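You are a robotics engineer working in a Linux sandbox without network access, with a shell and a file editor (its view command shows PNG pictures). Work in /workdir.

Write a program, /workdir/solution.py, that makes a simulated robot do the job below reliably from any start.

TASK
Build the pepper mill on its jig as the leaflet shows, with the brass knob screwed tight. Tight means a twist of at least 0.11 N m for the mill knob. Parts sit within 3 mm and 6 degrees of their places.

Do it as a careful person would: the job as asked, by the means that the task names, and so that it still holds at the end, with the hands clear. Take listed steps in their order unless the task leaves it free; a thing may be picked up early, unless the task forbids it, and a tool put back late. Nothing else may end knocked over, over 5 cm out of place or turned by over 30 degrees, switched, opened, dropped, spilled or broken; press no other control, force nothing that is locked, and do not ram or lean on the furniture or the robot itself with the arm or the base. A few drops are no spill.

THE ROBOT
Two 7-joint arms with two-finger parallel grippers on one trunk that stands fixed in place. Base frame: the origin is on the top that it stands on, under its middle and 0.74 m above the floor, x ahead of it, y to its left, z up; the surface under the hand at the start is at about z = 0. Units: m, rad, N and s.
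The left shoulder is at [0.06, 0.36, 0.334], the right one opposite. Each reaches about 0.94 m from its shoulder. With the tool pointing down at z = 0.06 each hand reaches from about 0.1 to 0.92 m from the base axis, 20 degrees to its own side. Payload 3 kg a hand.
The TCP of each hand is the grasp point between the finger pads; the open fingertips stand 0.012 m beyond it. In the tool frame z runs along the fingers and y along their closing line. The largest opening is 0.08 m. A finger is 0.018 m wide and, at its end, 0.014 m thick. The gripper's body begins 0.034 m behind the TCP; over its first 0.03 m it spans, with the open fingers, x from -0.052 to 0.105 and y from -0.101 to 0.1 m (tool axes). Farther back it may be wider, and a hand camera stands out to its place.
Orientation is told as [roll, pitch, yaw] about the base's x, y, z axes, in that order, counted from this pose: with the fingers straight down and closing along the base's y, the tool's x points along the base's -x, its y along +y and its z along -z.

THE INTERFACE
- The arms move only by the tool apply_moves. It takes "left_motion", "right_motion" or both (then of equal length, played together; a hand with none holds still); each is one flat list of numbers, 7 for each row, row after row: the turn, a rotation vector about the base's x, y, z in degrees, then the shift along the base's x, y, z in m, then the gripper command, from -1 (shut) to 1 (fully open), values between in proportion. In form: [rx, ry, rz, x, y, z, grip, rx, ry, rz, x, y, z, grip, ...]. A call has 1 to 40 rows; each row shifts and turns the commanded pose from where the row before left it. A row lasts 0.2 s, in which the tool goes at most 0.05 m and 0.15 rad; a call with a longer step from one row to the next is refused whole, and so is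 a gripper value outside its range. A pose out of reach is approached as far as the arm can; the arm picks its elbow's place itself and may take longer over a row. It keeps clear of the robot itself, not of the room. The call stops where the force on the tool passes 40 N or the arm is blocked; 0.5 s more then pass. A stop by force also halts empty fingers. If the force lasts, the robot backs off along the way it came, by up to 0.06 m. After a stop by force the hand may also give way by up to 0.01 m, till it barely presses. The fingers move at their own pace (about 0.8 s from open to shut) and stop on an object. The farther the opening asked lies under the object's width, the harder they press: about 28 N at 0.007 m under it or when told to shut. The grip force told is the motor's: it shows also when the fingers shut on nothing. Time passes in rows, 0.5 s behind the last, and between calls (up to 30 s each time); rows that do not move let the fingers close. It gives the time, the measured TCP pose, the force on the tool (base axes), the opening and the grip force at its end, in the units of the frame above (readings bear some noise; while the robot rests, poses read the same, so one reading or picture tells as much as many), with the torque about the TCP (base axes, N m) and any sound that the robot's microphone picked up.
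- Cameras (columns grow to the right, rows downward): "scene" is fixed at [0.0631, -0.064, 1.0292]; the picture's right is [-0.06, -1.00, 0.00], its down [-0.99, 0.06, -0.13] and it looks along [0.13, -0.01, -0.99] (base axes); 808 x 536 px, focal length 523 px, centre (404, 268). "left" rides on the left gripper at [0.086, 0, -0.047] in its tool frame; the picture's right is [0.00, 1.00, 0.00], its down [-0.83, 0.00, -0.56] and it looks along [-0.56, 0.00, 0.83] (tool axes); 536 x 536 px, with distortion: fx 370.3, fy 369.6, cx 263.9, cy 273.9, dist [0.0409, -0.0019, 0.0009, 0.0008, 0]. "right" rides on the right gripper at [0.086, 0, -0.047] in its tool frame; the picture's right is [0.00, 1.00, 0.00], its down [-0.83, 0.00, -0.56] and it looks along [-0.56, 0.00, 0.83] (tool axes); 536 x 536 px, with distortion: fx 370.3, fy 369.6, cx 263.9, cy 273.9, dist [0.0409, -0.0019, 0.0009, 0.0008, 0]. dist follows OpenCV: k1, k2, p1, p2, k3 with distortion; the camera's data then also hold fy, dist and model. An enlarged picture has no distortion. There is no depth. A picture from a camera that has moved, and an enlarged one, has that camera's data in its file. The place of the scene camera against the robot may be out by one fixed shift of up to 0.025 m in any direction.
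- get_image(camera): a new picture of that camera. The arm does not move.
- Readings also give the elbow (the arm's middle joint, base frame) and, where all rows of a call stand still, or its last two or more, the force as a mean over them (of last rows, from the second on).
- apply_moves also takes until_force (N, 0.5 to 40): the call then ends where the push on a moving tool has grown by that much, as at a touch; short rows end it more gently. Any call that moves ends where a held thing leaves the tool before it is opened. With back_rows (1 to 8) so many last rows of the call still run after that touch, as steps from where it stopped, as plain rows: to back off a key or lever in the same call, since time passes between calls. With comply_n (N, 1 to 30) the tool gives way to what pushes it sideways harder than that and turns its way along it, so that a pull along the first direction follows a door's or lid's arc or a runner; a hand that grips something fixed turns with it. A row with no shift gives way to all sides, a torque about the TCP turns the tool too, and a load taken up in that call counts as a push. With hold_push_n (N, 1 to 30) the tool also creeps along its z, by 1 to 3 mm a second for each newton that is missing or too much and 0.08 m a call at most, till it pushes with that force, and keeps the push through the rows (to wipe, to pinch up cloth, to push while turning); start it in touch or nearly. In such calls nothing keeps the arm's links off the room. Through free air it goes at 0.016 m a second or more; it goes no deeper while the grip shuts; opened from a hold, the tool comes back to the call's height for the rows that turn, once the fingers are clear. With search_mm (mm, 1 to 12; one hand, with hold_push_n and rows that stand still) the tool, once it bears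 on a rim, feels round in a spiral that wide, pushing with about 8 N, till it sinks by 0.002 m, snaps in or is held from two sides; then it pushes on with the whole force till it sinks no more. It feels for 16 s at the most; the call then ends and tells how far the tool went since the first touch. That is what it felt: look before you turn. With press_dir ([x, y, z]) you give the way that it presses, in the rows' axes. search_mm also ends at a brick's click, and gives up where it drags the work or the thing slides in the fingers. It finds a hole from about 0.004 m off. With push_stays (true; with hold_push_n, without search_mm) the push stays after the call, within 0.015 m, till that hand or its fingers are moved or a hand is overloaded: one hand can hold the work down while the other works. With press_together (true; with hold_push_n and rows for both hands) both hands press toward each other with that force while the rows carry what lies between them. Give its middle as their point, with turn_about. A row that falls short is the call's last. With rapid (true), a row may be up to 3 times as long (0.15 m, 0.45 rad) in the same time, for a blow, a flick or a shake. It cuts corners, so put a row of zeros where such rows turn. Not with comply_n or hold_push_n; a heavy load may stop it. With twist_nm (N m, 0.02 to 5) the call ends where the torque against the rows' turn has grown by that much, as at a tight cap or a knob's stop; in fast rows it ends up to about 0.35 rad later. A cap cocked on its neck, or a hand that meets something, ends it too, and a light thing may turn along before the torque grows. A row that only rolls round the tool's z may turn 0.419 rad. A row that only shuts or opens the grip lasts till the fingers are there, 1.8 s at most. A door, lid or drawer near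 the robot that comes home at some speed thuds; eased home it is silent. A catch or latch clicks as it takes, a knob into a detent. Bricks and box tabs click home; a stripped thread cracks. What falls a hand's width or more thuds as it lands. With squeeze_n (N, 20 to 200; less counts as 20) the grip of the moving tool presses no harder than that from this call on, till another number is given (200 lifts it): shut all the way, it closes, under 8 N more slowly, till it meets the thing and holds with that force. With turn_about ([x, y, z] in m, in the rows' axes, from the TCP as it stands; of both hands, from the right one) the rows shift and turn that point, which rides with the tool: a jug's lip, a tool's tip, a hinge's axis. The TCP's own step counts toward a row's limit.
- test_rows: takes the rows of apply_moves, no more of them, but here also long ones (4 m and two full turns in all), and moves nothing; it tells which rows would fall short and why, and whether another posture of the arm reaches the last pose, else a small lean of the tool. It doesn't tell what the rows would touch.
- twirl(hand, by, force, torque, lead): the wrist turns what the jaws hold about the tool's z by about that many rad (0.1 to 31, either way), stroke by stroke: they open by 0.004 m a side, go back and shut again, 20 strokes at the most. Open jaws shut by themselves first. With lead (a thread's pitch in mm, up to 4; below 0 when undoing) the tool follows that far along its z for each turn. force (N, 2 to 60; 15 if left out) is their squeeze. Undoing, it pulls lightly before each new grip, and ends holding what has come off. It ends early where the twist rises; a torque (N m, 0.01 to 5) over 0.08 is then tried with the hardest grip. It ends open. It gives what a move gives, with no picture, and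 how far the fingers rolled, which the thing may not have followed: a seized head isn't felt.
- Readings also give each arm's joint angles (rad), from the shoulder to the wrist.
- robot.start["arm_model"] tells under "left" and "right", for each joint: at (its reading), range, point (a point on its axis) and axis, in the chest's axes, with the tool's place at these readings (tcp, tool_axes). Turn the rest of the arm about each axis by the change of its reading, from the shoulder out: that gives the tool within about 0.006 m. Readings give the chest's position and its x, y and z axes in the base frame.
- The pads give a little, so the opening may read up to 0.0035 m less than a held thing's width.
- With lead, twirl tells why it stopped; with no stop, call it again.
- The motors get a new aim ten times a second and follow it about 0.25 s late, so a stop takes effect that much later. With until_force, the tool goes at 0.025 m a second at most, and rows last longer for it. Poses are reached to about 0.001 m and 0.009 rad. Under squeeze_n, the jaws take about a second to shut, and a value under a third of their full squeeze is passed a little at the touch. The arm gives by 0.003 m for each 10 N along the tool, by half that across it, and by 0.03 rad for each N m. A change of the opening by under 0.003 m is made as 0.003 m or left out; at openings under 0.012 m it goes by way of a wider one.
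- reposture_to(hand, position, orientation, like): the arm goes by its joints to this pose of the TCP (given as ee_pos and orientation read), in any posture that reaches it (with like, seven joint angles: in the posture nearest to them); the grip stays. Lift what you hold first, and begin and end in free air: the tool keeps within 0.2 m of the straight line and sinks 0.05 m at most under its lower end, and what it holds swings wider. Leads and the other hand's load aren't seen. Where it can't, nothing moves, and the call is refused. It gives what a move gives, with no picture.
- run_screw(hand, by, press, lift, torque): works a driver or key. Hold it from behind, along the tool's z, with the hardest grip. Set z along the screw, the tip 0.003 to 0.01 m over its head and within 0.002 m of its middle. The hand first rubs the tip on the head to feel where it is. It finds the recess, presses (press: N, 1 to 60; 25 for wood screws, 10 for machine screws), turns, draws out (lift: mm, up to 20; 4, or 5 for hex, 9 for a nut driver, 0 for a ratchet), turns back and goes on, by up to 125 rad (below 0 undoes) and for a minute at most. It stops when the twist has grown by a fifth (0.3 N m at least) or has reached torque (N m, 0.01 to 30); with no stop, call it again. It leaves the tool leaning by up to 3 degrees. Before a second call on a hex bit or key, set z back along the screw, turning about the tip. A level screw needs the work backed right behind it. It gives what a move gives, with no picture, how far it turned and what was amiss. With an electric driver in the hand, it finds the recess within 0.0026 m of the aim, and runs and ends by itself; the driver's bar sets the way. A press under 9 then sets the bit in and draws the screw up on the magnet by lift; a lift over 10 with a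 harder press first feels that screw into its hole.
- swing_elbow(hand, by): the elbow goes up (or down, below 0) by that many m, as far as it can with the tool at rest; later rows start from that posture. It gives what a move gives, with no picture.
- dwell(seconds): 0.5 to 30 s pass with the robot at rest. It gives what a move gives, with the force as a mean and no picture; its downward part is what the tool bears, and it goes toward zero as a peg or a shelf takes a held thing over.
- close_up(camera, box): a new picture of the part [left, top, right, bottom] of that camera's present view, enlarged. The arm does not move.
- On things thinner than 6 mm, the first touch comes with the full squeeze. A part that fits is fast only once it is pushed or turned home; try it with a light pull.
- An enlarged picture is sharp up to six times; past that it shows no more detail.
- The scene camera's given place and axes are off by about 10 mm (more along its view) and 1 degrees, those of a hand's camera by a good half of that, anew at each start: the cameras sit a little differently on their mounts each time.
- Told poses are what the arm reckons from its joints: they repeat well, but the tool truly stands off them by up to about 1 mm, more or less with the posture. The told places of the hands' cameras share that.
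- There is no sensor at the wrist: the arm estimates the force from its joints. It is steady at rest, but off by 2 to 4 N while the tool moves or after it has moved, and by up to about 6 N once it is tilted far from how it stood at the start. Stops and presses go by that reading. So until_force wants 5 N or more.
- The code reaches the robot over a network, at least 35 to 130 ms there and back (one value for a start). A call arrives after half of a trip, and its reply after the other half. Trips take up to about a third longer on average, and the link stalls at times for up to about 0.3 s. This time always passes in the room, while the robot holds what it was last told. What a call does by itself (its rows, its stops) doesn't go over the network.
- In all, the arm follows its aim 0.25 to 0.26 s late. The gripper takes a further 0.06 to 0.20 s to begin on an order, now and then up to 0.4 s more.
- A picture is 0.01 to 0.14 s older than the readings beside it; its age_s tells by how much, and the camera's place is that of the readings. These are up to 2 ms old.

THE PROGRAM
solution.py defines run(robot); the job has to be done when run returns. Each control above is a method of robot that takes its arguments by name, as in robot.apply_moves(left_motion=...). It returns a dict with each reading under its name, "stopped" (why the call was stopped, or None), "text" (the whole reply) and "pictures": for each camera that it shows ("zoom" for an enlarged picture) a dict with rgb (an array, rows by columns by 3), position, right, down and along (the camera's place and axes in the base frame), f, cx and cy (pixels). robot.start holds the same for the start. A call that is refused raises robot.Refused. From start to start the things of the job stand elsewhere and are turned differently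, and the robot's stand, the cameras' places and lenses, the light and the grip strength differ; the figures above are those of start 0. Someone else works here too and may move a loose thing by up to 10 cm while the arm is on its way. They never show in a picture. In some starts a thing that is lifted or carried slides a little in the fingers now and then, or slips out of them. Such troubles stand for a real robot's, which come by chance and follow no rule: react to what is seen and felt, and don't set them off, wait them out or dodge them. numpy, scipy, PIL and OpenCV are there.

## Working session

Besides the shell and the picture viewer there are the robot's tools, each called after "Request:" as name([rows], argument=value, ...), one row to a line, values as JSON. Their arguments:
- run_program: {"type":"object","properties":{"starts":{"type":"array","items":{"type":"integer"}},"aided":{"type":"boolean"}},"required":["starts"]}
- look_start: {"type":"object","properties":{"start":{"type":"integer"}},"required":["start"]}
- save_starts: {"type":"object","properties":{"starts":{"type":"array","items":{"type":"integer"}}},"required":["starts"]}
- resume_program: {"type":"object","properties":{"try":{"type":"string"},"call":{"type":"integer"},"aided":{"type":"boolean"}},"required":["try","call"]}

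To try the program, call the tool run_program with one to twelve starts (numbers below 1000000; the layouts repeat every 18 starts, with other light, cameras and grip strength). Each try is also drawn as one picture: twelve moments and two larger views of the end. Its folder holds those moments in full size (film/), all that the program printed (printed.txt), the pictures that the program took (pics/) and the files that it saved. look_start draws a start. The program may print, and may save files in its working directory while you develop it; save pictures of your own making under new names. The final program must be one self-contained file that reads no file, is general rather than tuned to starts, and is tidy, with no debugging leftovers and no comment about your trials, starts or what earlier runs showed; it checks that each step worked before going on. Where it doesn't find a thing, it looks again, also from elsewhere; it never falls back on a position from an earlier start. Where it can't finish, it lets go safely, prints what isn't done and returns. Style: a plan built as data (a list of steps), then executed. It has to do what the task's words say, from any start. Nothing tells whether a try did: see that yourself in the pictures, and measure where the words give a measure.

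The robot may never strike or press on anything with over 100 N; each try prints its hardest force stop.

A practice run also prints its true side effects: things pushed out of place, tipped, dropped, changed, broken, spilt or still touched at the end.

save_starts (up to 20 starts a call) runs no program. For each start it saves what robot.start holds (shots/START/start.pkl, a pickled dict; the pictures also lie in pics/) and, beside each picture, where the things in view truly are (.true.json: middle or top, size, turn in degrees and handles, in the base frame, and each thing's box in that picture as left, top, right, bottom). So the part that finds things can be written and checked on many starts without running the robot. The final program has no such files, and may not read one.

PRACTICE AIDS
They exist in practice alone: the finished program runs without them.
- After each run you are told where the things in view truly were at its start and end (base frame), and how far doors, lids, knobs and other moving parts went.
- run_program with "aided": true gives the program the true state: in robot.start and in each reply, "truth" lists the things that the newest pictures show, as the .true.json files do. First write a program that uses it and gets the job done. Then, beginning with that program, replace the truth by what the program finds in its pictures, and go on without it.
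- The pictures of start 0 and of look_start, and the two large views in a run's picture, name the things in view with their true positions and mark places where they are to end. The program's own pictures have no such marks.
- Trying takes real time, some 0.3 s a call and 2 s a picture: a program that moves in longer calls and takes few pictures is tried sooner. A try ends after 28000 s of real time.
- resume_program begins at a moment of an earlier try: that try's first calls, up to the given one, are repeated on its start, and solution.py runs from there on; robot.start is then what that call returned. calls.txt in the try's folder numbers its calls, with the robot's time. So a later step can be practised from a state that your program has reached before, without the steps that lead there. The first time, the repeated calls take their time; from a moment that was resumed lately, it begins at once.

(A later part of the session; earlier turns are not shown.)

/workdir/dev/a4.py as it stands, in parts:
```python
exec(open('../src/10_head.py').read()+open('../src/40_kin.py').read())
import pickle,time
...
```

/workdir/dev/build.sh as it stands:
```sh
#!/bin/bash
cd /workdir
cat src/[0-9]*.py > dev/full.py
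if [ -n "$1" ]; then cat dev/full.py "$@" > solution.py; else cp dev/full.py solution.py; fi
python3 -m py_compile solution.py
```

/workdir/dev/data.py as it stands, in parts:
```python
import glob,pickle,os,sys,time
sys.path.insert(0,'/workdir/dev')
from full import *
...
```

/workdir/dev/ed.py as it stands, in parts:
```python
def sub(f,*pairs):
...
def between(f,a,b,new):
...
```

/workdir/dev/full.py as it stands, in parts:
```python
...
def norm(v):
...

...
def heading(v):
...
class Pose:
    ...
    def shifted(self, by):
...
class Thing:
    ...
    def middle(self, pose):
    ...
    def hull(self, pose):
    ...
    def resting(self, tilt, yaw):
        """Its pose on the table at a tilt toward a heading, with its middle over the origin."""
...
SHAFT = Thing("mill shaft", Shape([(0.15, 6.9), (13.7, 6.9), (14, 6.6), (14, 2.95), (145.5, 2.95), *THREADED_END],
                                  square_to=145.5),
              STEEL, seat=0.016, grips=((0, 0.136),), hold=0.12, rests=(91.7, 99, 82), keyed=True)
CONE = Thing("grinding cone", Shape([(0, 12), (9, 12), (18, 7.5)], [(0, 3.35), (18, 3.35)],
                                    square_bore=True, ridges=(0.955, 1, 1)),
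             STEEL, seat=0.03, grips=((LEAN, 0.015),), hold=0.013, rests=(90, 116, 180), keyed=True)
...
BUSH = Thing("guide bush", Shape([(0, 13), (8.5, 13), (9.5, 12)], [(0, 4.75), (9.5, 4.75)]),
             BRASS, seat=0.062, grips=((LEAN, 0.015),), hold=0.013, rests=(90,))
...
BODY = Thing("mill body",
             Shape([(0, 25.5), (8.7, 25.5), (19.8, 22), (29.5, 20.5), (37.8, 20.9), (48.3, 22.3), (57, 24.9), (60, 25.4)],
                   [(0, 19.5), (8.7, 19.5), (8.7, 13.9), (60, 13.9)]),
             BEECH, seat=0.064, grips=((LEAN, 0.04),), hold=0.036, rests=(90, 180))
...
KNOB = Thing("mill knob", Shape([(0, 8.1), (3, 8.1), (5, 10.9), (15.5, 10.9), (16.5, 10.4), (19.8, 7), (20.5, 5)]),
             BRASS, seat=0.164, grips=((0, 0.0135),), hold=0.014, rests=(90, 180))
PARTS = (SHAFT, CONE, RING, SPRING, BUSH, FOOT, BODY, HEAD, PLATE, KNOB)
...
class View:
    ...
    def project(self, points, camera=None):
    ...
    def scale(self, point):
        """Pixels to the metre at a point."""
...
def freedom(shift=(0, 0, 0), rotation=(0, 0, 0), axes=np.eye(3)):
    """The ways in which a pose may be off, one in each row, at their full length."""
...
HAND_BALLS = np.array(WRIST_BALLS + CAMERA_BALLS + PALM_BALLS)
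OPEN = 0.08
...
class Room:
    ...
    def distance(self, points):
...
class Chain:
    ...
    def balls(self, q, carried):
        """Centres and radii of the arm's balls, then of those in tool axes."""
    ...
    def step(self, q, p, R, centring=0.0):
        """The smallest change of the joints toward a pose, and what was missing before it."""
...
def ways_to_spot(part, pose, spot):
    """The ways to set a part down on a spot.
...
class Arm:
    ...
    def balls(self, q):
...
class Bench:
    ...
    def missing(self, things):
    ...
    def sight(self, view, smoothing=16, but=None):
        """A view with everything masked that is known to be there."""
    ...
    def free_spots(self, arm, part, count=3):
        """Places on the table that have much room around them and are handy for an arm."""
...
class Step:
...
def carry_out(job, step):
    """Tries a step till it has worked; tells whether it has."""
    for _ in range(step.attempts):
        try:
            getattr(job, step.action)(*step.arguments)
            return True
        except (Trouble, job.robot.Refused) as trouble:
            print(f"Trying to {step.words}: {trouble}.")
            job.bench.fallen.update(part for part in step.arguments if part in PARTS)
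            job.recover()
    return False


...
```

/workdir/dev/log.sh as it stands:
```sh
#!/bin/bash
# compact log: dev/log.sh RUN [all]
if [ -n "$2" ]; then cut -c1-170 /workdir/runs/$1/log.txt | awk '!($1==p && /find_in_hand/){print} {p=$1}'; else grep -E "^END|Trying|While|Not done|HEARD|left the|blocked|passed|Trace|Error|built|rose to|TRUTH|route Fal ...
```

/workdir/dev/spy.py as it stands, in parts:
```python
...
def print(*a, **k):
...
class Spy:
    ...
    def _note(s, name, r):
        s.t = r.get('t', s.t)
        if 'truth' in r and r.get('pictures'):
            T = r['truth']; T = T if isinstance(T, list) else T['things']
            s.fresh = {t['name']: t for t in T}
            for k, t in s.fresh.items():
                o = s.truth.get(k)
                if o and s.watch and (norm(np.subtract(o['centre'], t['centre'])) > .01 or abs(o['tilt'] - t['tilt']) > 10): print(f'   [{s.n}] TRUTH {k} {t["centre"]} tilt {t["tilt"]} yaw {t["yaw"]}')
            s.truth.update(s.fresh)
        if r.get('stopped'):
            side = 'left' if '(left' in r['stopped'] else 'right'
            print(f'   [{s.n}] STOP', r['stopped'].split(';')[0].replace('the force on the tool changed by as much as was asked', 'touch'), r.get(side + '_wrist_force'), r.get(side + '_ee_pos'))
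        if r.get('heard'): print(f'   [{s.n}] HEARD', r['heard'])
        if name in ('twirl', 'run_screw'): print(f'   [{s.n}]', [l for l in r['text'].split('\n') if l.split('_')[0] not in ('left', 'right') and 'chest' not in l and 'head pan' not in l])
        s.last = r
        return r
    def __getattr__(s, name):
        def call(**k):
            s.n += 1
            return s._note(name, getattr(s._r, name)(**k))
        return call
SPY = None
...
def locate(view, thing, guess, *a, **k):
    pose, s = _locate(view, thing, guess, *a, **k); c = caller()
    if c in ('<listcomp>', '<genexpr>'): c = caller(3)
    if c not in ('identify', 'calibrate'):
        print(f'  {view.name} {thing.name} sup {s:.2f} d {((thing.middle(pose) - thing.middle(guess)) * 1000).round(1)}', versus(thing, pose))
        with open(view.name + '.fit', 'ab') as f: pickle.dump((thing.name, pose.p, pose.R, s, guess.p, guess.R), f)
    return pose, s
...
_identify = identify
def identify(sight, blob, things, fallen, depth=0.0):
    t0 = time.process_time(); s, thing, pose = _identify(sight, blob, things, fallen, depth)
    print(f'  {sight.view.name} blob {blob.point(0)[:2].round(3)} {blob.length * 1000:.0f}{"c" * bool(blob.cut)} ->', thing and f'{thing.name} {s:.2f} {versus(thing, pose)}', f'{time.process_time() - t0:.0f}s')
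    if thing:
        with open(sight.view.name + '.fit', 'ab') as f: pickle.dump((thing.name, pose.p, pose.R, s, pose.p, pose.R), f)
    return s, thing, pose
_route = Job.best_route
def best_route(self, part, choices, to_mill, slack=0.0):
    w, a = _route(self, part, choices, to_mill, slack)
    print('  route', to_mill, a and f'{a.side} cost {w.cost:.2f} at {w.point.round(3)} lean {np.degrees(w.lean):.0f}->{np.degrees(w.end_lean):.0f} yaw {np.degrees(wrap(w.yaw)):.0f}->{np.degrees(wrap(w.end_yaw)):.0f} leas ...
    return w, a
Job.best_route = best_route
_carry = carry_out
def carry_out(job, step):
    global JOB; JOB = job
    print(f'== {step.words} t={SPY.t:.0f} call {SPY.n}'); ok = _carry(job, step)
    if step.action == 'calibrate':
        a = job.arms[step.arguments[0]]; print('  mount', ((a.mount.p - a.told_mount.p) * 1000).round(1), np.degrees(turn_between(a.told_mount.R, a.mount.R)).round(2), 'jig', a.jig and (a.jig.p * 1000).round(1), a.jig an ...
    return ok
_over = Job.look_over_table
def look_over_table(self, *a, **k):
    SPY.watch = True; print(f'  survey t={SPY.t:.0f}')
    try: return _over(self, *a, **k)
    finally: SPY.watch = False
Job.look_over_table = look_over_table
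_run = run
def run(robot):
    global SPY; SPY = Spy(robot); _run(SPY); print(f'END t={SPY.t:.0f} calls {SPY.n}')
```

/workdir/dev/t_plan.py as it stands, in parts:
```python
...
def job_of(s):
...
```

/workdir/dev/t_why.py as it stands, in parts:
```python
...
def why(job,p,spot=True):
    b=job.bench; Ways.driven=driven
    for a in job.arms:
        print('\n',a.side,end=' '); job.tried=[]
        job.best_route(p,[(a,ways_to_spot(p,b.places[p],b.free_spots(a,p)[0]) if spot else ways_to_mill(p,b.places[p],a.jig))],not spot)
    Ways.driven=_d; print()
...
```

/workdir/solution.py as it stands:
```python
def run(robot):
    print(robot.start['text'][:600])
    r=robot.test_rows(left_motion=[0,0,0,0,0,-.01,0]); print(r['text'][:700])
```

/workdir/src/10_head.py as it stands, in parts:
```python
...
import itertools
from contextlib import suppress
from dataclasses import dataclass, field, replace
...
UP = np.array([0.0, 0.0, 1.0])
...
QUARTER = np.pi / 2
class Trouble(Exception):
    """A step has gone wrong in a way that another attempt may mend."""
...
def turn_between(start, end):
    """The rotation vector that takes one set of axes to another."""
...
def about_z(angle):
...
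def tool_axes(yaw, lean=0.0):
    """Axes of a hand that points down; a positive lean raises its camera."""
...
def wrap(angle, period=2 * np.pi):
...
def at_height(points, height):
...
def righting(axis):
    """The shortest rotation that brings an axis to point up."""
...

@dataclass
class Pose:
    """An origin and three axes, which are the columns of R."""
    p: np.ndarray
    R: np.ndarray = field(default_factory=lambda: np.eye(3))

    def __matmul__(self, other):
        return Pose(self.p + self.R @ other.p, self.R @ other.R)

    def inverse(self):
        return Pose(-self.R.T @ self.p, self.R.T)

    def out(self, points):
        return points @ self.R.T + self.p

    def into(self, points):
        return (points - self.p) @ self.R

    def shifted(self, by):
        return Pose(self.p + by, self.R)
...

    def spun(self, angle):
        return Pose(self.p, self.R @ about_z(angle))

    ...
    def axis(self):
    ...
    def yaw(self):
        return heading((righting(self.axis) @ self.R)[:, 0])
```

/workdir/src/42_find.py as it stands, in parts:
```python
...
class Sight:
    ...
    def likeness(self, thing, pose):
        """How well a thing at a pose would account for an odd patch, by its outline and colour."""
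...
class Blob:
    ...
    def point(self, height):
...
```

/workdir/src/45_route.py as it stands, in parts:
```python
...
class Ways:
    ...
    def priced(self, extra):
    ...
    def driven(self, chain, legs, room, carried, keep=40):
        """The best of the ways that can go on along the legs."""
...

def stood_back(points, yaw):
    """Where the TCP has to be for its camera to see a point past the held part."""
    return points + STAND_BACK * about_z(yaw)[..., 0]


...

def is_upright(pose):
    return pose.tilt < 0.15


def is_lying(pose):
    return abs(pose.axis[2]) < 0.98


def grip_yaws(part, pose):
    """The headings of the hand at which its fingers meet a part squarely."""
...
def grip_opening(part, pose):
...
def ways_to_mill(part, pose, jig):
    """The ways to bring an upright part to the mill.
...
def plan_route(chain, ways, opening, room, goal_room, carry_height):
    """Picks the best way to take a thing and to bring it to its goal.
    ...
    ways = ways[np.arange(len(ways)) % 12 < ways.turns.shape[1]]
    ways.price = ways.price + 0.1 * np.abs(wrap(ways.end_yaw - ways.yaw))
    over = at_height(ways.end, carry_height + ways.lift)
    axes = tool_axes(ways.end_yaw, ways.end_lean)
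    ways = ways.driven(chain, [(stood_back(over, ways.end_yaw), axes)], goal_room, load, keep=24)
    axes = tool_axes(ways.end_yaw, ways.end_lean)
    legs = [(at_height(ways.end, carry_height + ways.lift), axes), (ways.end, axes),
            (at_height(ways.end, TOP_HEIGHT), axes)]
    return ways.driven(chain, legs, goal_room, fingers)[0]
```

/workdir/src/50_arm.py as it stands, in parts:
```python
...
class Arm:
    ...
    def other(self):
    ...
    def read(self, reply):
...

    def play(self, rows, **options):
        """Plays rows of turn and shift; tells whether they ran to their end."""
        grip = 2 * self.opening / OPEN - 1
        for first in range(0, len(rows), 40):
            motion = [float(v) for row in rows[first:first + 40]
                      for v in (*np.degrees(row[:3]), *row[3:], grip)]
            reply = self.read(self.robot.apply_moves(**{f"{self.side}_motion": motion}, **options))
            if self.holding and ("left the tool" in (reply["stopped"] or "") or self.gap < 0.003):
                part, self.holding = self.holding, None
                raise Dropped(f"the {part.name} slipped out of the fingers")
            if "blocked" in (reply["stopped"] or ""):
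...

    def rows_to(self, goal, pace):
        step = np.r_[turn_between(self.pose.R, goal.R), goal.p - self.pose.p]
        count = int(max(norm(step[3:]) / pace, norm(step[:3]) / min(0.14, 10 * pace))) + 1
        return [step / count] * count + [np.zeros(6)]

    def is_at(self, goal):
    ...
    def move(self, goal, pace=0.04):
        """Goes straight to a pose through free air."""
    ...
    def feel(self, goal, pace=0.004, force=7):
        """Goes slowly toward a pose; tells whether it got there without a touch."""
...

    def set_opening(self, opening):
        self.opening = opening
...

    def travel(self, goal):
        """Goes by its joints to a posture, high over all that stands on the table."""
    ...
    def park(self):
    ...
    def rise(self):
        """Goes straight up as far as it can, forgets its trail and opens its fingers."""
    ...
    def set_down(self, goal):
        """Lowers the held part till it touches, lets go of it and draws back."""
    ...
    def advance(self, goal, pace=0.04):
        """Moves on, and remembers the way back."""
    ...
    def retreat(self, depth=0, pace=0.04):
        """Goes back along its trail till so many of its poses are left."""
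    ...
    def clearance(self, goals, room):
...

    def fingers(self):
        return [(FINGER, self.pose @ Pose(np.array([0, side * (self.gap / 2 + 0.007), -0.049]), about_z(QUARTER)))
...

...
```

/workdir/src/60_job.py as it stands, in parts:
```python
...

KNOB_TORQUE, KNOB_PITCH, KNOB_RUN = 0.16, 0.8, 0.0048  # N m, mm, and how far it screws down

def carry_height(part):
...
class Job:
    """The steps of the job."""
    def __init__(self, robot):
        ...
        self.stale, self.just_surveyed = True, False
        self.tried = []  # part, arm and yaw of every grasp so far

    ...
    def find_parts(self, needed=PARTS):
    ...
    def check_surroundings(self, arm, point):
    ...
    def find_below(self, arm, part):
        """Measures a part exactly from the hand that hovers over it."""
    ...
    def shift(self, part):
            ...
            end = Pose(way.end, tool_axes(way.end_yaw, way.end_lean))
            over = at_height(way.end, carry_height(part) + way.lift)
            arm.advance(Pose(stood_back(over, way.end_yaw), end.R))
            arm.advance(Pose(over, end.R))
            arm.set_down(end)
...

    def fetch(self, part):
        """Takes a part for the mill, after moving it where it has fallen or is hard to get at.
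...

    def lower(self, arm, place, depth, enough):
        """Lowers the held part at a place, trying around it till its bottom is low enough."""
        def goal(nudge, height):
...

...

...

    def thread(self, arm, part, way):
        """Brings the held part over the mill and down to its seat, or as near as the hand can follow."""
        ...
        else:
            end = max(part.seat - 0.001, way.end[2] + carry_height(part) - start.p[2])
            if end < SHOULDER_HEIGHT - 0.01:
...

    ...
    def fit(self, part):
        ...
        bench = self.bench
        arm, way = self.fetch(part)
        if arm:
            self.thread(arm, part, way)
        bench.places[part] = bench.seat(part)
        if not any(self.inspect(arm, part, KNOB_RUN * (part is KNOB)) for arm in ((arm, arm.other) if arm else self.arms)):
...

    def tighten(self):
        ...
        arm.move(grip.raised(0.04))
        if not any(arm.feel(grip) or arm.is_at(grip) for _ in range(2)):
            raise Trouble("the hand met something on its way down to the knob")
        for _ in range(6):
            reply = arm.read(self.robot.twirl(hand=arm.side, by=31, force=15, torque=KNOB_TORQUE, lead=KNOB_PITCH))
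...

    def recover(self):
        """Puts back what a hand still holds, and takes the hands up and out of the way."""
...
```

```bash
cd /workdir; dev/build.sh dev/spy.py; cd dev; cat > /tmp/t.py <<'EOF'
import sys; sys.path.insert(0,'/workdir/dev')
from t_why import *
job=job_of(17); a=job.arms[0]; b=job.bench
if sys.argv[1]=='0':
    q=np.array([[1.063, 0.112, -0.147, 3.011, 0.4, 0.757, -0.012]]); c,r=a.chain.balls(q,HAND_BALLS); d=norm(c[0][14:,None]-c[0][:7])-r[14:,None]-r[:7]; i,j=np.unravel_index(d.argmin(),d.shape); print(d.min(),i+14,j,np.sort(d.min(1))[:5])
p=(BUSH,BODY)[int(sys.argv[1])]
for x in PARTS[:PARTS.index(p)]: b.places.pop(x,None); b.built.append(x)
for a in job.arms:
  for spot in b.free_spots(a,p,2):
    out=[]
    for h in range(0,360,30):
        b.places[p]=new=p.resting(np.radians(90),heading(spot-a.chain.shoulder)+np.radians(h)).shifted(spot)
        W=[ways_to_spot(p,new,x) for x in b.free_spots(a,p,2)]
        w,_=job.best_route(p,[(a,w[w.price<7]) for w in W],False); out.append(f'{h}:{w.cost:.1f}' if _ else f'{h}:--')
    print(p.name,a.side,spot[:2],*out,flush=True)
EOF
export OMP_NUM_THREADS=1; (python3 /tmp/t.py 0 & python3 /tmp/t.py 1; wait)
```

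```text
0.03252281515149302 26 2 [0.033 0.054 0.054 0.054 0.057]
guide bush left [0.42 0.44] 0:2.3 30:2.2 60:2.2 90:2.3 120:2.8 150:3.1 180:-- 210:3.6 240:2.8 270:2.2 300:2.2 330:2.2
mill body left [0.42 0.44] 0:0.4 30:0.3 60:0.3 90:0.4 120:0.9 150:1.7 180:2.4 210:2.1 240:1.8 270:1.6 300:0.5 330:0.5
guide bush left [0.34 0.5 ] 0:2.2 30:2.3 60:2.4 90:2.6 120:3.1 150:3.9 180:4.1 210:3.7 240:2.7 270:2.2 300:2.2 330:2.2
mill body left [0.34 0.5 ] 0:0.4 30:0.4 60:0.5 90:0.8 120:1.4 150:2.6 180:2.7 210:3.2 240:2.3 270:0.8 300:0.5 330:0.6
guide bush right [ 0.42 -0.44] 0:2.3 30:2.2 60:2.5 90:2.2 120:2.6 150:3.6 180:5.1 210:3.2 240:2.6 270:2.4 300:2.3 330:2.3
mill body right [ 0.42 -0.44] 0:0.4 30:0.6 60:0.5 90:1.4 120:1.6 150:2.4 180:2.5 210:1.9 240:0.7 270:0.5 300:0.5 330:0.3
guide bush right [ 0.4  -0.34] 0:2.3 30:3.3 60:3.1 90:2.6 120:2.8 150:3.7 180:-- 210:3.3 240:2.9 270:2.4 300:2.3 330:2.3
mill body right [ 0.4  -0.34] 0:0.4 30:1.7 60:1.2 90:0.8 120:2.2 150:3.3 180:5.5 210:2.2 240:1.2 270:0.7 300:0.6 330:0.6
```

```bash
cd /workdir; cat > /tmp/e6.py <<'EOF'
import sys; sys.path.insert(0,'/workdir/dev')
from ed import *
sub('src/45_route.py',
('''def stood_back(''','''@dataclass
class Route:
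    """The posture that an arm starts from, high over the table, and the poses that it takes a part through."""
    cost: float
    yaw: float
    top: np.ndarray
    via: Pose
    hover: Pose
    grip: Pose
    aside: Pose
    over: Pose
    end: Pose

    @property
    def poses(self):
        return self.via, self.hover, self.grip, self.hover, self.via, self.aside, self.over, self.end


def stood_back('''),
('''    return ways.driven(chain, legs, goal_room, fingers)[0]
''','''    way = ways.driven(chain, legs, goal_room, fingers)[0]
    over = at_height(way.end, carry_height + way.lift)
    return Route(way.cost, way.yaw, way.top_q,
                 *(Pose(p, tool_axes(way.yaw, way.lean)) for p in (way.via, way.point + way.hover, way.point)),
                 *(Pose(p, tool_axes(way.end_yaw, way.end_lean)) for p in (stood_back(over, way.end_yaw), over, way.end)))
'''))
sub('src/50_arm.py',
('''    def play(self, rows, **options):
        """Plays rows of turn and shift; tells whether they ran to their end."""
        grip = 2 * self.opening / OPEN - 1
        for first in range(0, len(rows), 40):
            motion = [float(v) for row in rows[first:first + 40]
                      for v in (*np.degrees(row[:3]), *row[3:], grip)]
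            reply = self.read(self.robot.apply_moves(**{f"{self.side}_motion": motion}, **options))
''','''    def motion(self, rows):
        grip = 2 * self.opening / OPEN - 1
        return {f"{self.side}_motion": [float(v) for row in rows for v in (*np.degrees(row[:3]), *row[3:], grip)]}

    def play(self, rows, **options):
        """Plays rows of turn and shift; tells whether they ran to their end."""
        for first in range(0, len(rows), 40):
            reply = self.read(self.robot.apply_moves(**self.motion(rows[first:first + 40]), **options))
'''),
('''        step = np.r_[turn_between(self.pose.R, goal.R), goal.p - self.pose.p]
''','''        step = self.pose.step_to(goal)
'''),
('''    def set_opening(self''','''    def approach(self, goal):
        """Feels its way to a pose at which it should touch nothing."""
        for _ in range(2):
            self.feel(goal)
            if self.is_at(goal):
                return
        raise Trouble(f"the {self.side} hand met something on its way down")

    def set_opening(self'''),
('''    def fingers(self):''','''    def can_reach(self, goals):
        """Whether the robot itself would follow straight legs through some poses."""
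        rows = [start.step_to(end) for start, end in zip((self.pose, *goals), goals)]
        return "every row is in reach" in self.robot.test_rows(**self.motion(rows))["text"]

    def fingers(self):'''))
sub('src/10_head.py',('''    def spun(self''','''    def step_to(self, other):
        return np.r_[turn_between(self.R, other.R), other.p - self.p]

    def spun(self'''))
between('src/60_job.py','    def best_route(self','    def lower(self','''    def best_route(self, part, choices, to_mill, slack=0.0):
        """The best route and its arm, from pairs of an arm and its ways; a grasp is rather not tried twice."""
        routes, opening = [], grip_opening(part, self.bench.places[part])
        for arm, ways in choices:
            for yaw, price in self.tried[part, arm]:
                ways = ways.priced(price * (np.abs(wrap(ways.yaw - yaw)) < 0.6))
            rooms = replace(self.bench.room(arm, part), slack=slack), self.bench.room(arm, part, mill=not to_mill)
            with suppress(Trouble):
                routes.append((plan_route(arm.chain, ways, opening, *rooms, carry_height(part)), arm))
        return min(routes, key=lambda found: found[0].cost, default=(None, None))

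    def choose_route(self, part):
        """A route and its arm, and whether it leads to the mill rather than to a handier spot."""
        pose = self.bench.places[part]
        choices = [(arm, ways_to_mill(part, pose, arm.jig)) for arm in self.arms if is_upright(pose)]
        direct = self.best_route(part, choices, to_mill=True)
        if direct[0] and direct[0].cost < DETOUR_PRICE:
            return *direct, True
        choices = [(arm, ways_to_spot(part, pose, spot))
                   for arm in self.arms for spot in self.bench.free_spots(arm, part)]
        detour = self.best_route(part, choices, to_mill=False)
        if direct[0] and (not detour[0] or direct[0].cost < detour[0].cost + DETOUR_PRICE):
            return *direct, True
        detour = detour if detour[0] else self.best_route(part, choices, to_mill=False, slack=0.006)
        if not detour[0]:
            raise Trouble(f"neither hand can get at the {part.name}")
        return *detour, False

    def take(self, arm, part, route):
        """Grips a part and lifts it to the route's via point; tells whether the route has proved fit for that."""
        before = self.bench.places[part]
        arm.other.park()
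        arm.travel(route.top)
        self.check_surroundings(arm, route.grip.p)
        arm.opening = opening = grip_opening(part, before)
        fit = arm.can_reach(route.poses) and arm.clearance(route.poses[:3], self.bench.room(arm, part)) > -0.008
        self.tried[part, arm].append((route.yaw, 0.7 if fit else 4.0))
        if not fit:
            return False
        arm.advance(route.via)
        arm.advance(route.hover)
        pose = self.find_below(arm, part)
        self.check_surroundings(arm, route.grip.p)
        if pose.axis @ before.axis < 0:
            arm.retreat()
            return False
        spin = wrap(pose.yaw - before.yaw, QUARTER) if part is SHAFT else 0.0
        if is_lying(pose):
            spin = heading(pose.axis) - heading(before.axis)
        on_axis = before.into(route.grip.p) * UP
        grip = Pose(route.grip.p + at_height(pose.out(on_axis) - before.out(on_axis), 0), about_z(spin) @ route.grip.R)
        hover = grip.shifted(route.hover.p - route.grip.p)
        arm.move(hover)
        arm.trail.append(hover)
        arm.approach(grip)
        arm.origin, arm.held = (hover, pose), arm.pose.inverse() @ pose
        arm.held.p[1] -= arm.held.out(on_axis)[1]
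        arm.set_opening(0.0)
        if not 0.003 < arm.gap < opening - 0.008:
            arm.set_opening(opening)
            raise Trouble(f"the fingers missed the {part.name}")
        arm.holding = part
        del self.bench.places[part]
        arm.retreat(depth=1, pace=0.03)
        return True

    def set_aside(self, arm, part, route):
        """Sets the held part down on a free spot, turning it toward upright on the way."""
        self.bench.fallen.add(part)
        self.stale = True
        arm.advance(route.aside)
        arm.advance(route.over)
        arm.set_down(route.end)
        arm.rise()
        for each in self.arms:
            self.tried[part, each].clear()

    def bring(self, part):
        """Brings a part to the mill, by way of a free spot where it has fallen or is hard to get at.

        Gives the arm that did so, or nothing where the part isn't on the table.
        """
        for _ in range(8):
            if self.stale or self.bench.missing([part]):
                self.find_parts([part])
            if self.bench.missing([part]):
                return None
            route, arm, to_mill = self.choose_route(part)
            if not self.take(arm, part, route):
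                continue
            if to_mill:
                self.thread(arm, part, route)
                return arm
            self.set_aside(arm, part, route)
        raise Trouble(f"the {part.name} can't be brought to a handy place")

''')
sub('src/60_job.py',
('''    def thread(self, arm, part, way):''','''    def thread(self, arm, part, route):'''),
('''        over = at_height(way.end, carry_height(part) + way.lift)
        arm.advance(Pose(stood_back(over, way.end_yaw), tool_axes(way.end_yaw, way.end_lean)))
''','''        arm.advance(route.aside)
'''),
('way.end[2] + carry_height','route.end.p[2] + carry_height'),
('''        arm, way = self.fetch(part)
        if arm:
            self.thread(arm, part, way)
''','''        arm = self.bring(part)
'''),
('''        if not any(arm.feel(grip) or arm.is_at(grip) for _ in range(2)):
            raise Trouble("the hand met something on its way down to the knob")
''','''        arm.approach(grip)
'''),
('''        self.tried = []  # part, arm and yaw of every grasp so far''','''        self.tried = defaultdict(list)  # for a part and an arm: the yaws tried, and the price of trying them again'''),
('''KNOB_TORQUE, KNOB''','''DETOUR_PRICE = 2.5  # what it costs to set a part down on the way

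KNOB_TORQUE, KNOB'''))
sub('src/10_head.py',('from contextlib','from collections import defaultdict\nfrom contextlib'))
between('src/42_find.py','def identify(',None,'''def poses_for(blob, thing, tilt):
    """Guesses at how a thing at a tilt lies in a blob, each with how far it may be off."""
    lying = abs(np.sin(tilt)) > 0.1
    for yaw in blob.yaw + np.arange(0, 12, 6 if thing is SHAFT else 1) * np.pi / 6 if lying else thing.spins:
        guess = thing.resting(tilt, yaw)
        guess = guess.shifted(at_height(blob.point(thing.middle(guess)[2]), 0))
        sides = cv2.minAreaRect(blob.view.project(thing.hull(guess)).astype(np.float32))[1]
        yield guess, 0.005 + abs(blob.length - max(sides) / blob.view.scale(guess.p)) / 2


def identify(sight, blob, things, fallen, depth=0.0):
    """The thing that accounts best for a blob: its score from 0 to 2, the thing and its pose."""
    best = 0.0, None, None
    for thing in sorted(things, key=lambda thing: abs(thing.size - blob.length)):
        if best[0] > 1.5 or blob.length < (1.0 if blob.cut else 1.4) * thing.radius:
            continue
        for tilt in np.radians((0, *thing.rests) if thing in fallen else (0,)):
            for guess, slack in poses_for(blob, thing, tilt):
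                lying = is_lying(guess)
                free = freedom((slack, slack, depth), (0, 0, 0.3 if lying else 0.15 * thing.keyed))
                pose, support = locate(sight.view, thing, guess, free, keep=1 if lying or thing.keyed else 3)
                if support > max(best[0] - 1, 0.2):
                    best = max(best, (support + sight.likeness(thing, pose), thing, pose), key=lambda b: b[0])
    return best
''')
sub('src/45_route.py',('''def is_upright(pose):
    return pose.tilt < 0.15


def is_lying(pose):
    return abs(pose.axis[2]) < 0.98


''',''))
sub('src/10_head.py',('''        return heading((righting(self.axis) @ self.R)[:, 0])
''','''        return heading((righting(self.axis) @ self.R)[:, 0])


def is_upright(pose):
    return pose.tilt < 0.15


def is_lying(pose):
    return abs(pose.axis[2]) < 0.98
'''))
between('dev/spy.py','_route = Job.best_route','_carry =','''def leanof(P): return np.degrees(np.arcsin(P.R[2, 0]))
def tell(w, a): return a and f'{a.side} cost {w.cost:.2f} at {w.grip.p.round(3)} lean {leanof(w.grip):.0f}->{leanof(w.end):.0f} yaw {np.degrees(wrap(w.yaw)):.0f}->{np.degrees(heading(np.cross(w.end.R[:, 1], UP))):.0f} end {w.end.p.round(3)}'
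_route = Job.choose_route
def choose_route(self, part):
    w, a, m = _route(self, part); print('  route', m, tell(w, a)); return w, a, m
Job.choose_route = choose_route
''')
sub('dev/spy.py',('''        if r.get('heard')''','''        if name == 'test_rows' and 'every row' not in r['text']: print(f'   [{s.n}] TEST', r['text'][:200].replace('\\n', ' '))
        if r.get('heard')'''),
('''        print(f'  {view.name} {thing.name} sup''','''        if s > .45 or c != 'find_below' or not thing.keyed or is_lying(pose): print(f'  {view.name} {thing.name} sup'''),
('''side = 'left' if '(left' in r['stopped'] else 'right\'''','''side = 'left' if '(left' in r['stopped'] or s.hand == 'left' else 'right\''''),
('''            s.n += 1
''','''            s.n += 1; s.hand = k.get('hand')
'''))
sub('dev/log.sh',('|rose to|','|TEST|'))
sub('dev/t_plan.py',('''f'{a.side} cost {w.cost:.2f} lean {np.degrees(w.lean):.0f}->{np.degrees(w.end_lean):.0f} yaw {np.degrees(wrap(w.yaw)):.0f}->{np.degrees(wrap(w.end_yaw)):.0f} least {w.least:.3f} end {w.end}\'''',
'''f'{a.side} cost {w.cost:.2f} lean {np.degrees(np.arcsin(w.grip.R[2,0])):.0f}->{np.degrees(np.arcsin(w.end.R[2,0])):.0f} yaw {np.degrees(wrap(w.yaw)):.0f} end {w.end.p}\''''))
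sub('dev/t_why.py',('job.tried=[]','job.tried.clear()'))
EOF
python3 /tmp/e6.py; cat > dev/x_topple.py <<'EOF'


RNG = np.random.default_rng(int(time.time()))
def topple(self, part):
    if self.stale or self.bench.missing([part]): self.find_parts([part])
    if self.bench.missing([part]): print('TOPPLE not seen'); return
    route, arm, _ = self.choose_route(part)
    if not self.take(arm, part, route): raise Trouble('again')
    room = self.bench.room(arm); yaw = route.yaw; lean = np.arcsin(route.grip.R[2, 0]); spots = self.bench.free_spots(arm, part, 8)
    for k in range(40):
        l = RNG.uniform(-.7, -.2) if lean > .4 else RNG.uniform(.3 if part is SHAFT else .8, 1.3)
        p = route.grip.p + RNG.normal(0, .01 + .004 * k, 3); p[2] = route.grip.p[2] + RNG.uniform(.04, .07)
        goals = [Pose(at_height(p, arm.pose.p[2]), tool_axes(yaw, l)), Pose(p, tool_axes(yaw, l))]
        if arm.clearance(goals, room) > .01 and room.distance(at_height(p, .02)) > part.radius + .02 and arm.can_reach(goals): break
    else: raise Trouble('no drop')
    for g in goals: arm.advance(g)
    arm.holding = None; arm.set_opening(OPEN); self.bench.fallen.add(part); self.recover()
def stand_up(self, part):
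    for _ in range(6):
        if self.stale: self.find_parts([part])
        t = SPY.truth.get(part.name)
        if self.bench.missing([part]): print('RESULT', part.name, 'not seen', t['centre'], t['tilt']); return
        if is_upright(self.bench.places[part]): print('RESULT', part.name, 'upright after', _, 'true tilt', t['tilt']); return
        route, arm, _m = self.choose_route(part)
        if self.take(arm, part, route): self.set_aside(arm, part, route)
    print('RESULT', part.name, 'gave up')
Job.topple, Job.stand_up = topple, stand_up
_co = carry_out
def carry_out(job, step):
    ok = _co(job, step)
    if not ok: print('RESULT failed', step.words)
    return ok or step.action in ('topple', 'stand_up')
CHOSEN = [PARTS[i] for i in RNG.permutation(10)[:7]]
PLAN = PLAN[:6] + [s for p in CHOSEN for s in (Step('topple ' + p.name, 'topple', (p,), 2), Step('stand up ' + p.name, 'stand_up', (p,), 4))]
EOF
dev/build.sh dev/spy.py dev/x_topple.py; cd dev; OMP_NUM_THREADS=1 python3 - <<'EOF'
from t_plan import *
job=job_of(17); t=time.time(); w,a,m=job.choose_route(CONE); print(m,tell(w,a),time.time()-t)
EOF
```

```text
True left cost 2.99 lean 42->42 yaw -30 end [ 0.29  -0.03   0.086] 5.227991819381714
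```

Request:
run_program(starts=[40,41,42,43], aided=true)

```text
start 40: the program ran to its end; ended at 1793 s after 730 calls; force stops 0; side effects: none; picture: runs/018_start40/film.png
truly, at the start (base frame, m): mill shaft middle [0.42, 0.26, 0.086], turned -90.0 degrees; grinding cone middle [0.433, 0.351, 0.009], turned -144.0 degrees; grinding ring middle [0.266, 0.043, 0.009], turned 34.0 degrees; spring middle [0.407, -0.117, 0.007], turned -15.0 degrees; guide bush middle [0.34, -0.2, 0.005], turned -23.0 degrees; mill foot middle [0.18, -0.007, 0.03], turned 90.0 degrees; mill body middle [0.441, 0.154, 0.03], turned -53.0 degrees; mill head middle [0.501, -0.313, 0.019], turned 127.0 degrees; drive plate middle [0.484, 0.289, 0.004], turned 0.0 degrees; mill knob middle [0.287, -0.378, 0.01], turned 67.0 degrees; mill leaflet middle [0.615, -0.041, 0.133], turned -87.0 degrees
truly, at the end (base frame, m): 
The pepper mill is built, and its knob is tight.
END t=1698 calls 730

start 41: the program ran to its end; ended at 2068 s after 887 calls; force stops 0; side effects: none; picture: runs/018_start41/film.png
truly, at the start (base frame, m): mill shaft middle [0.42, 0.31, 0.086], turned -90.0 degrees; grinding cone middle [0.202, -0.095, 0.009], turned -64.0 degrees; grinding ring middle [0.266, -0.281, 0.009], turned 161.0 degrees; spring middle [0.307, 0.246, 0.007], turned -148.0 degrees; guide bush middle [0.59, -0.288, 0.005], turned -74.0 degrees; mill foot middle [0.444, 0.13, 0.03], turned -71.0 degrees; mill body middle [0.328, 0.177, 0.03], turned -17.0 degrees; mill head middle [0.445, -0.113, 0.019], turned -177.0 degrees; drive plate middle [0.281, 0.309, 0.004], turned 108.0 degrees; mill knob middle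 [0.184, -0.032, 0.01], turned -70.0 degrees; mill leaflet middle [0.629, 0.02, 0.133], turned -90.0 degrees
truly, at the end (base frame, m): mill shaft middle [0.419, 0.426, 0.08], turned 93.0 degrees; grinding cone middle [0.5, 0.48, 0.011], turned -53.0 degrees; grinding ring middle [0.266, -0.281, 0.009], turned 161.0 degrees; spring middle [0.231, 0.065, 0.007], turned -149.0 degrees; guide bush middle [0.538, -0.356, 0.005], turned -74.0 degrees; mill foot middle [0.264, 0.499, 0.03], turned 65.0 degrees; mill body middle [0.328, 0.177, 0.03], turned -17.0 degrees; mill head middle [0.445, -0.113, 0.019], turned -177.0 degrees; drive plate middle [0.274, 0.336, 0.004], turned 110.0 degrees; mill knob middle [0.184, -0.033, 0.01], turned -70.0 degrees
The pepper mill is built, and its knob is tight.
END t=1988 calls 887

start 42: the program ran to its end; ended at 2427 s after 918 calls; force stops 1, the hardest at 40 N; side effects: none; picture: runs/018_start42/film.png
truly, at the start (base frame, m): mill shaft middle [0.37, 0.26, 0.086], turned -90.0 degrees; grinding cone middle [0.398, -0.038, 0.009], turned -145.0 degrees; grinding ring middle [0.059, -0.19, 0.009], turned -83.0 degrees; spring middle [0.396, 0.343, 0.007], turned -75.0 degrees; guide bush middle [0.188, 0.027, 0.005], turned -156.0 degrees; mill foot middle [0.308, -0.168, 0.03], turned 131.0 degrees; mill body middle [0.135, 0.154, 0.03], turned 32.0 degrees; mill head middle [0.254, -0.366, 0.019], turned 87.0 degrees; drive plate middle [0.322, 0.178, 0.004], turned -172.0 degrees; mill knob middle [0.147, -0.189, 0.01], turned 16.0 degrees; mill leaflet middle [0.566, -0.044, 0.133], turned -91.0 degrees
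truly, at the end (base frame, m): mill shaft middle [0.44, -0.414, 0.08], turned 90.0 degrees; grinding cone middle [0.52, -0.5, 0.012], turned -84.0 degrees; grinding ring middle [0.059, -0.19, 0.009], turned -83.0 degrees; spring middle [0.422, -0.445, 0.007], turned 164.0 degrees; guide bush middle [0.415, -0.048, 0.005], turned -154.0 degrees; mill foot middle [0.285, -0.217, 0.03], turned 130.0 degrees; mill body middle [0.135, 0.154, 0.03], turned 32.0 degrees; mill head middle [0.254, -0.366, 0.019], turned 87.0 degrees; drive plate middle [0.415, 0.188, 0.004], turned 17.0 degrees; mill knob middle [0.402, -0.34, 0.01], turned -23.0 degrees
The pepper mill is built, and its knob is tight.
END t=2350 calls 918

start 43: the program ran to its end; ended at 1503 s after 711 calls; force stops 0; side effects: none; picture: runs/018_start43/film.png
truly, at the start (base frame, m): mill shaft middle [0.42, 0.21, 0.086], turned -90.0 degrees; grinding cone middle [0.334, 0.045, 0.009], turned -73.0 degrees; grinding ring middle [0.189, -0.157, 0.009], turned -26.0 degrees; spring middle [0.212, 0.186, 0.007], turned -166.0 degrees; guide bush middle [0.126, -0.072, 0.005], turned -112.0 degrees; mill foot middle [0.357, -0.503, 0.03], turned 49.0 degrees; mill body middle [0.314, 0.174, 0.03], turned -24.0 degrees; mill head middle [0.196, -0.258, 0.019], turned -144.0 degrees; drive plate middle [0.229, 0.085, 0.004], turned -6.0 degrees; mill knob middle [0.413, -0.183, 0.01], turned -6.0 degrees; mill leaflet middle [0.616, -0.054, 0.133], turned -86.0 degrees
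truly, at the end (base frame, m): mill shaft middle [0.193, 0.0, 0.08], turned -3.0 degrees; grinding cone middle [0.334, 0.045, 0.009], turned -73.0 degrees; grinding ring middle [0.19, -0.156, 0.009], turned -25.0 degrees; spring middle [0.212, 0.186, 0.007], turned -166.0 degrees; guide bush middle [0.248, -0.062, 0.005], turned -112.0 degrees; mill foot middle [0.343, -0.498, 0.03], turned 70.0 degrees; mill body middle [0.356, -0.262, 0.03], turned -166.0 degrees; mill head middle [0.196, -0.258, 0.019], turned -144.0 degrees; drive plate middle [0.423, 0.135, 0.004], turned -8.0 degrees; mill knob middle [0.341, 0.498, 0.01], turned 4.0 degrees
The pepper mill is built, and its knob is tight.
END t=1418 calls 711
```

```bash
cd /workdir; for r in runs/018*; do echo $r; grep -E "RESULT|Trying|While|TEST|passed|blocked|left the|TRUTH|route False|TOPPLE" $r/log.txt | sed -E 's/ +/ /g; s/route False/R/; s/Trying to//; s/(grinding|mill|guide|drive) //g; s/ yaw -?[0-9.]+$//' | cut -c1-135; done
```

```text
runs/018_start40
RESULT plate upright after 0 true tilt 0
RESULT spring not seen [0.407, -0.117, 0.007] 0
 R right cost 0.81 at [ 0.287 -0.378 0.015] lean 33->33 yaw 15->15 end [ 0.36 -0.38 0.015]
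 R right cost 2.64 at [ 0.439 -0.519 0.014] lean -27->54 yaw -164->76 end [ 0.42 -0.46 0.016]
RESULT knob upright after 1 true tilt 0
 R left cost 8.59 at [0.633 0.315 0.011] lean 0->0 yaw -46->-106 end [0.42 0.44 0.011]
 R left cost 2.20 at [0.424 0.44 0.015] lean 45->-27 yaw -16->-106 end [0.42 0.44 0.017]
RESULT cone upright after 2 true tilt 0
RESULT bush upright after 0 true tilt 0
 R left cost 9.75 at [0.379 0.182 0.015] lean 33->33 yaw 90->60 end [0.3 0.5 0.015]
 R left cost 0.62 at [0.32 0.535 0.015] lean 45->-45 yaw 60->-120 end [0.3 0.5 0.12]
RESULT shaft not seen [0.42, 0.26, 0.086] 0
 topple foot: no drop.
 R right cost 0.83 at [0.187 0.127 0.026] lean -27->63 yaw -144->96 end [ 0.34 -0.32 0.044]
RESULT foot upright after 1 true tilt 0
runs/018_start41
 [115] TRUTH plate [0.274, 0.336, 0.004] tilt 0
RESULT plate upright after 0 true tilt 0
 R right cost 0.93 at [0.307 0.245 0.015] lean 10->10 yaw 75->105 end [ 0.42 -0.28 0.013]
 [154] TRUTH spring [0.231, 0.065, 0.007] tilt 0
RESULT spring upright after 0 true tilt 0
 topple knob: no drop.
 topple knob: no drop.
RESULT failed topple knob
RESULT knob upright after 0 true tilt 0
 [281] TRUTH cone [0.195, -0.084, 0.011] tilt 117
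 R left cost 8.41 at [ 0.194 -0.085 0.011] lean 0->0 yaw -106->-46 end [0.5 0.48 0.011]
 [324] TRUTH cone [0.496, 0.475, 0.011] tilt 117
 R left cost 8.17 at [0.497 0.473 0.013] lean -10->-10 yaw -136->-136 end [0.5 0.48 0.013]
 stand up cone: the cone is no longer where it was.
 R left cost 8.17 at [0.497 0.474 0.013] lean 10->10 yaw 44->44 end [0.5 0.48 0.013]
 R left cost 8.17 at [0.501 0.476 0.013] lean 10->10 yaw 39->39 end [0.5 0.48 0.013]
 R left cost 8.17 at [0.501 0.477 0.013] lean 10->10 yaw 33->33 end [0.5 0.48 0.013]
 R left cost 8.17 at [0.501 0.48 0.013] lean -10->-10 yaw -147->-147 end [0.5 0.48 0.013]
 R left cost 8.17 at [0.502 0.48 0.013] lean 10->10 yaw 33->33 end [0.5 0.48 0.013]
 R left cost 8.17 at [0.501 0.479 0.013] lean -10->-10 yaw -148->-148 end [0.5 0.48 0.013]
RESULT cone gave up
 [635] TRUTH bush [0.538, -0.356, 0.005] tilt 0
RESULT bush upright after 0 true tilt 0
 [673] TRUTH shaft [0.523, 0.364, 0.005] tilt 92
 R left cost 0.34 at [0.563 0.365 0.013] lean -10->80 yaw -177->-87 end [0.42 0.42 0.12]
 [717] TRUTH shaft [0.419, 0.426, 0.08] tilt 0
RESULT shaft upright after 1 true tilt 0
 [769] TRUTH foot [0.475, 0.155, 0.027] tilt 95
 R left cost 8.46 at [0.475 0.154 0.027] lean 20->20 yaw -16->14 end [ 0.18 -0.16 0.027]
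 [817] TRUTH foot [0.193, -0.187, 0.027] tilt 95
 R left cost 1.45 at [ 0.191 -0.174 0.026] lean -20->70 yaw -81->9 end [0.26 0.5 0.044]
 [866] TRUTH foot [0.264, 0.499, 0.03] tilt 0
RESULT foot upright after 2 true tilt 0
runs/018_start42
 [86] STOP stopped in row 5 (right hand): the held thing left the tool [-1.2, -0.8, 7.3] [0.3247, 0.1678, 0.0808]
 topple plate: the plate slipped out of the fingers.
 topple plate: no drop.
RESULT failed topple plate
 [134] TRUTH plate [0.414, 0.188, 0.004] tilt 180
RESULT plate upright after 0 true tilt 180
 [171] TRUTH spring [0.227, 0.094, 0.007] tilt 90
 R right cost 2.40 at [0.232 0.099 0.014] lean -27->54 yaw -134->106 end [ 0.42 -0.44 0.016]
 [214] TRUTH spring [0.422, -0.445, 0.007] tilt 0
RESULT spring upright after 1 true tilt 0
 R left cost 0.60 at [ 0.147 -0.188 0.014] lean 20->20 yaw 30->30 end [0.42 0.44 0.014]
 [254] TRUTH knob [0.131, -0.203, 0.011] tilt 90
 R left cost 9.06 at [ 0.13 -0.202 0.014] lean -20->-20 yaw -151->179 end [0.34 0.12 0.014]
 [298] TRUTH knob [0.34, 0.118, 0.011] tilt 90
 R right cost 2.59 at [0.336 0.117 0.015] lean 45->-27 yaw 179->179 end [ 0.4 -0.34 0.017]
 [340] TRUTH knob [0.402, -0.34, 0.01] tilt 0
RESULT knob upright after 2 true tilt 0
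 [381] TRUTH cone [0.393, 0.03, 0.011] tilt 117
 R right cost 8.24 at [0.393 0.029 0.011] lean 0->0 yaw -26->4 end [ 0.52 -0.5 0.011]
 [422] TRUTH cone [0.52, -0.501, 0.011] tilt 117
 R right cost 8.01 at [ 0.519 -0.502 0.011] lean 0->0 yaw -84->-84 end [ 0.52 -0.5 0.011]
 [445] STOP stopped in row 18 (right hand): the force on the tool passed its limit at 40 N (the readings are from after the stop) [-1.0
 R right cost 8.01 at [ 0.525 -0.5 0.011] lean 0->0 yaw 96->96 end [ 0.52 -0.5 0.011]
 [505] TRUTH cone [0.519, -0.5, 0.012] tilt 90
 R right cost 3.17 at [ 0.522 -0.5 0.014] lean -20->54 yaw -174->6 end [ 0.32 -0.5 0.016]
 [529] TEST right hand would fall short: row 6, 7, 8 (row 6: joint 2, 7 at its end (1 is at the shoulder); short by 0.092 m and 1.99 ra
 R right cost 7.17 at [ 0.522 -0.5 0.014] lean -20->54 yaw -174->6 end [ 0.32 -0.5 0.016]
 [530] TEST right hand would fall short: row 6, 7, 8 (row 6: joint 2, 7 at its end (1 is at the shoulder); short by 0.092 m and 1.99 ra
 R right cost 8.01 at [ 0.519 -0.501 0.011] lean 0->0 yaw -84->-84 end [ 0.52 -0.5 0.011]
RESULT cone gave up
 [593] TRUTH bush [0.415, -0.048, 0.005] tilt 0
RESULT bush upright after 0 true tilt 0
 [633] TRUTH shaft [0.308, 0.148, 0.005] tilt 92
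 R right cost 8.51 at [0.308 0.146 0.014] lean 20->20 yaw 2->2 end [ 0.38 -0.26 0.014]
 [671] TRUTH shaft [0.381, -0.262, 0.005] tilt 92
 R right cost 8.47 at [ 0.38 -0.263 0.014] lean 20->20 yaw 1->1 end [ 0.38 -0.26 0.014]
 R right cost 8.46 at [ 0.38 -0.26 0.014] lean 20->20 yaw 1->1 end [ 0.38 -0.5 0.014]
 [750] TRUTH shaft [0.38, -0.5, 0.005] tilt 92
 R right cost 1.50 at [ 0.339 -0.5 0.013] lean -10->80 yaw 0->-90 end [ 0.44 -0.42 0.12]
 [794] TRUTH shaft [0.44, -0.414, 0.08] tilt 0
RESULT shaft upright after 4 true tilt 0
 topple foot: no drop.
 topple foot: the right hand met something on its way down.
RESULT failed topple foot
 [898] TRUTH foot [0.285, -0.217, 0.03] tilt 0
RESULT foot upright after 0 true tilt 0
runs/018_start43
 [92] TRUTH knob [0.244, -0.062, 0.011] tilt 90
 R left cost 2.81 at [ 0.248 -0.065 0.014] lean -20->54 yaw 141->-69 end [0.34 0.5 0.016]
 [134] TRUTH knob [0.341, 0.498, 0.01] tilt 0
RESULT knob upright after 1 true tilt 0
 R right cost 0.82 at [ 0.312 -0.549 0.037] lean -27->63 yaw 90->-0 end [ 0.34 -0.5 0.033]
 [217] TRUTH foot [0.328, -0.492, 0.027] tilt 95
 R right cost 3.54 at [ 0.316 -0.492 0.026] lean -20->70 yaw 1->1 end [ 0.34 -0.5 0.044]
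 [262] TRUTH foot [0.343, -0.498, 0.03] tilt 0
RESULT foot upright after 2 true tilt 0
 [303] TRUTH body [0.355, 0.118, 0.026] tilt 90
 R right cost 2.23 at [0.356 0.124 0.026] lean -10->70 yaw -91->119 end [ 0.36 -0.26 0.04]
 [349] TRUTH body [0.356, -0.262, 0.03] tilt 0
RESULT body upright after 1 true tilt 0
 topple bush: no drop.
 [424] TRUTH bush [0.248, -0.062, 0.005] tilt 0
RESULT bush upright after 0 true tilt 0
 [465] TRUTH shaft [0.403, 0.14, 0.005] tilt 92
 R right cost 0.27 at [0.365 0.142 0.013] lean -10->80 yaw -3->-3 end [0.2 0. 0.12]
 [505] TRUTH shaft [0.193, 0.0, 0.08] tilt 0
RESULT shaft not seen [0.193, 0.0, 0.08] 0
 [592] TRUTH plate [0.423, 0.135, 0.004] tilt 0
RESULT plate upright after 0 true tilt 0
 topple ring: no drop.
 topple ring: no drop.
RESULT failed topple ring
RESULT ring upright after 0 true tilt 0
```

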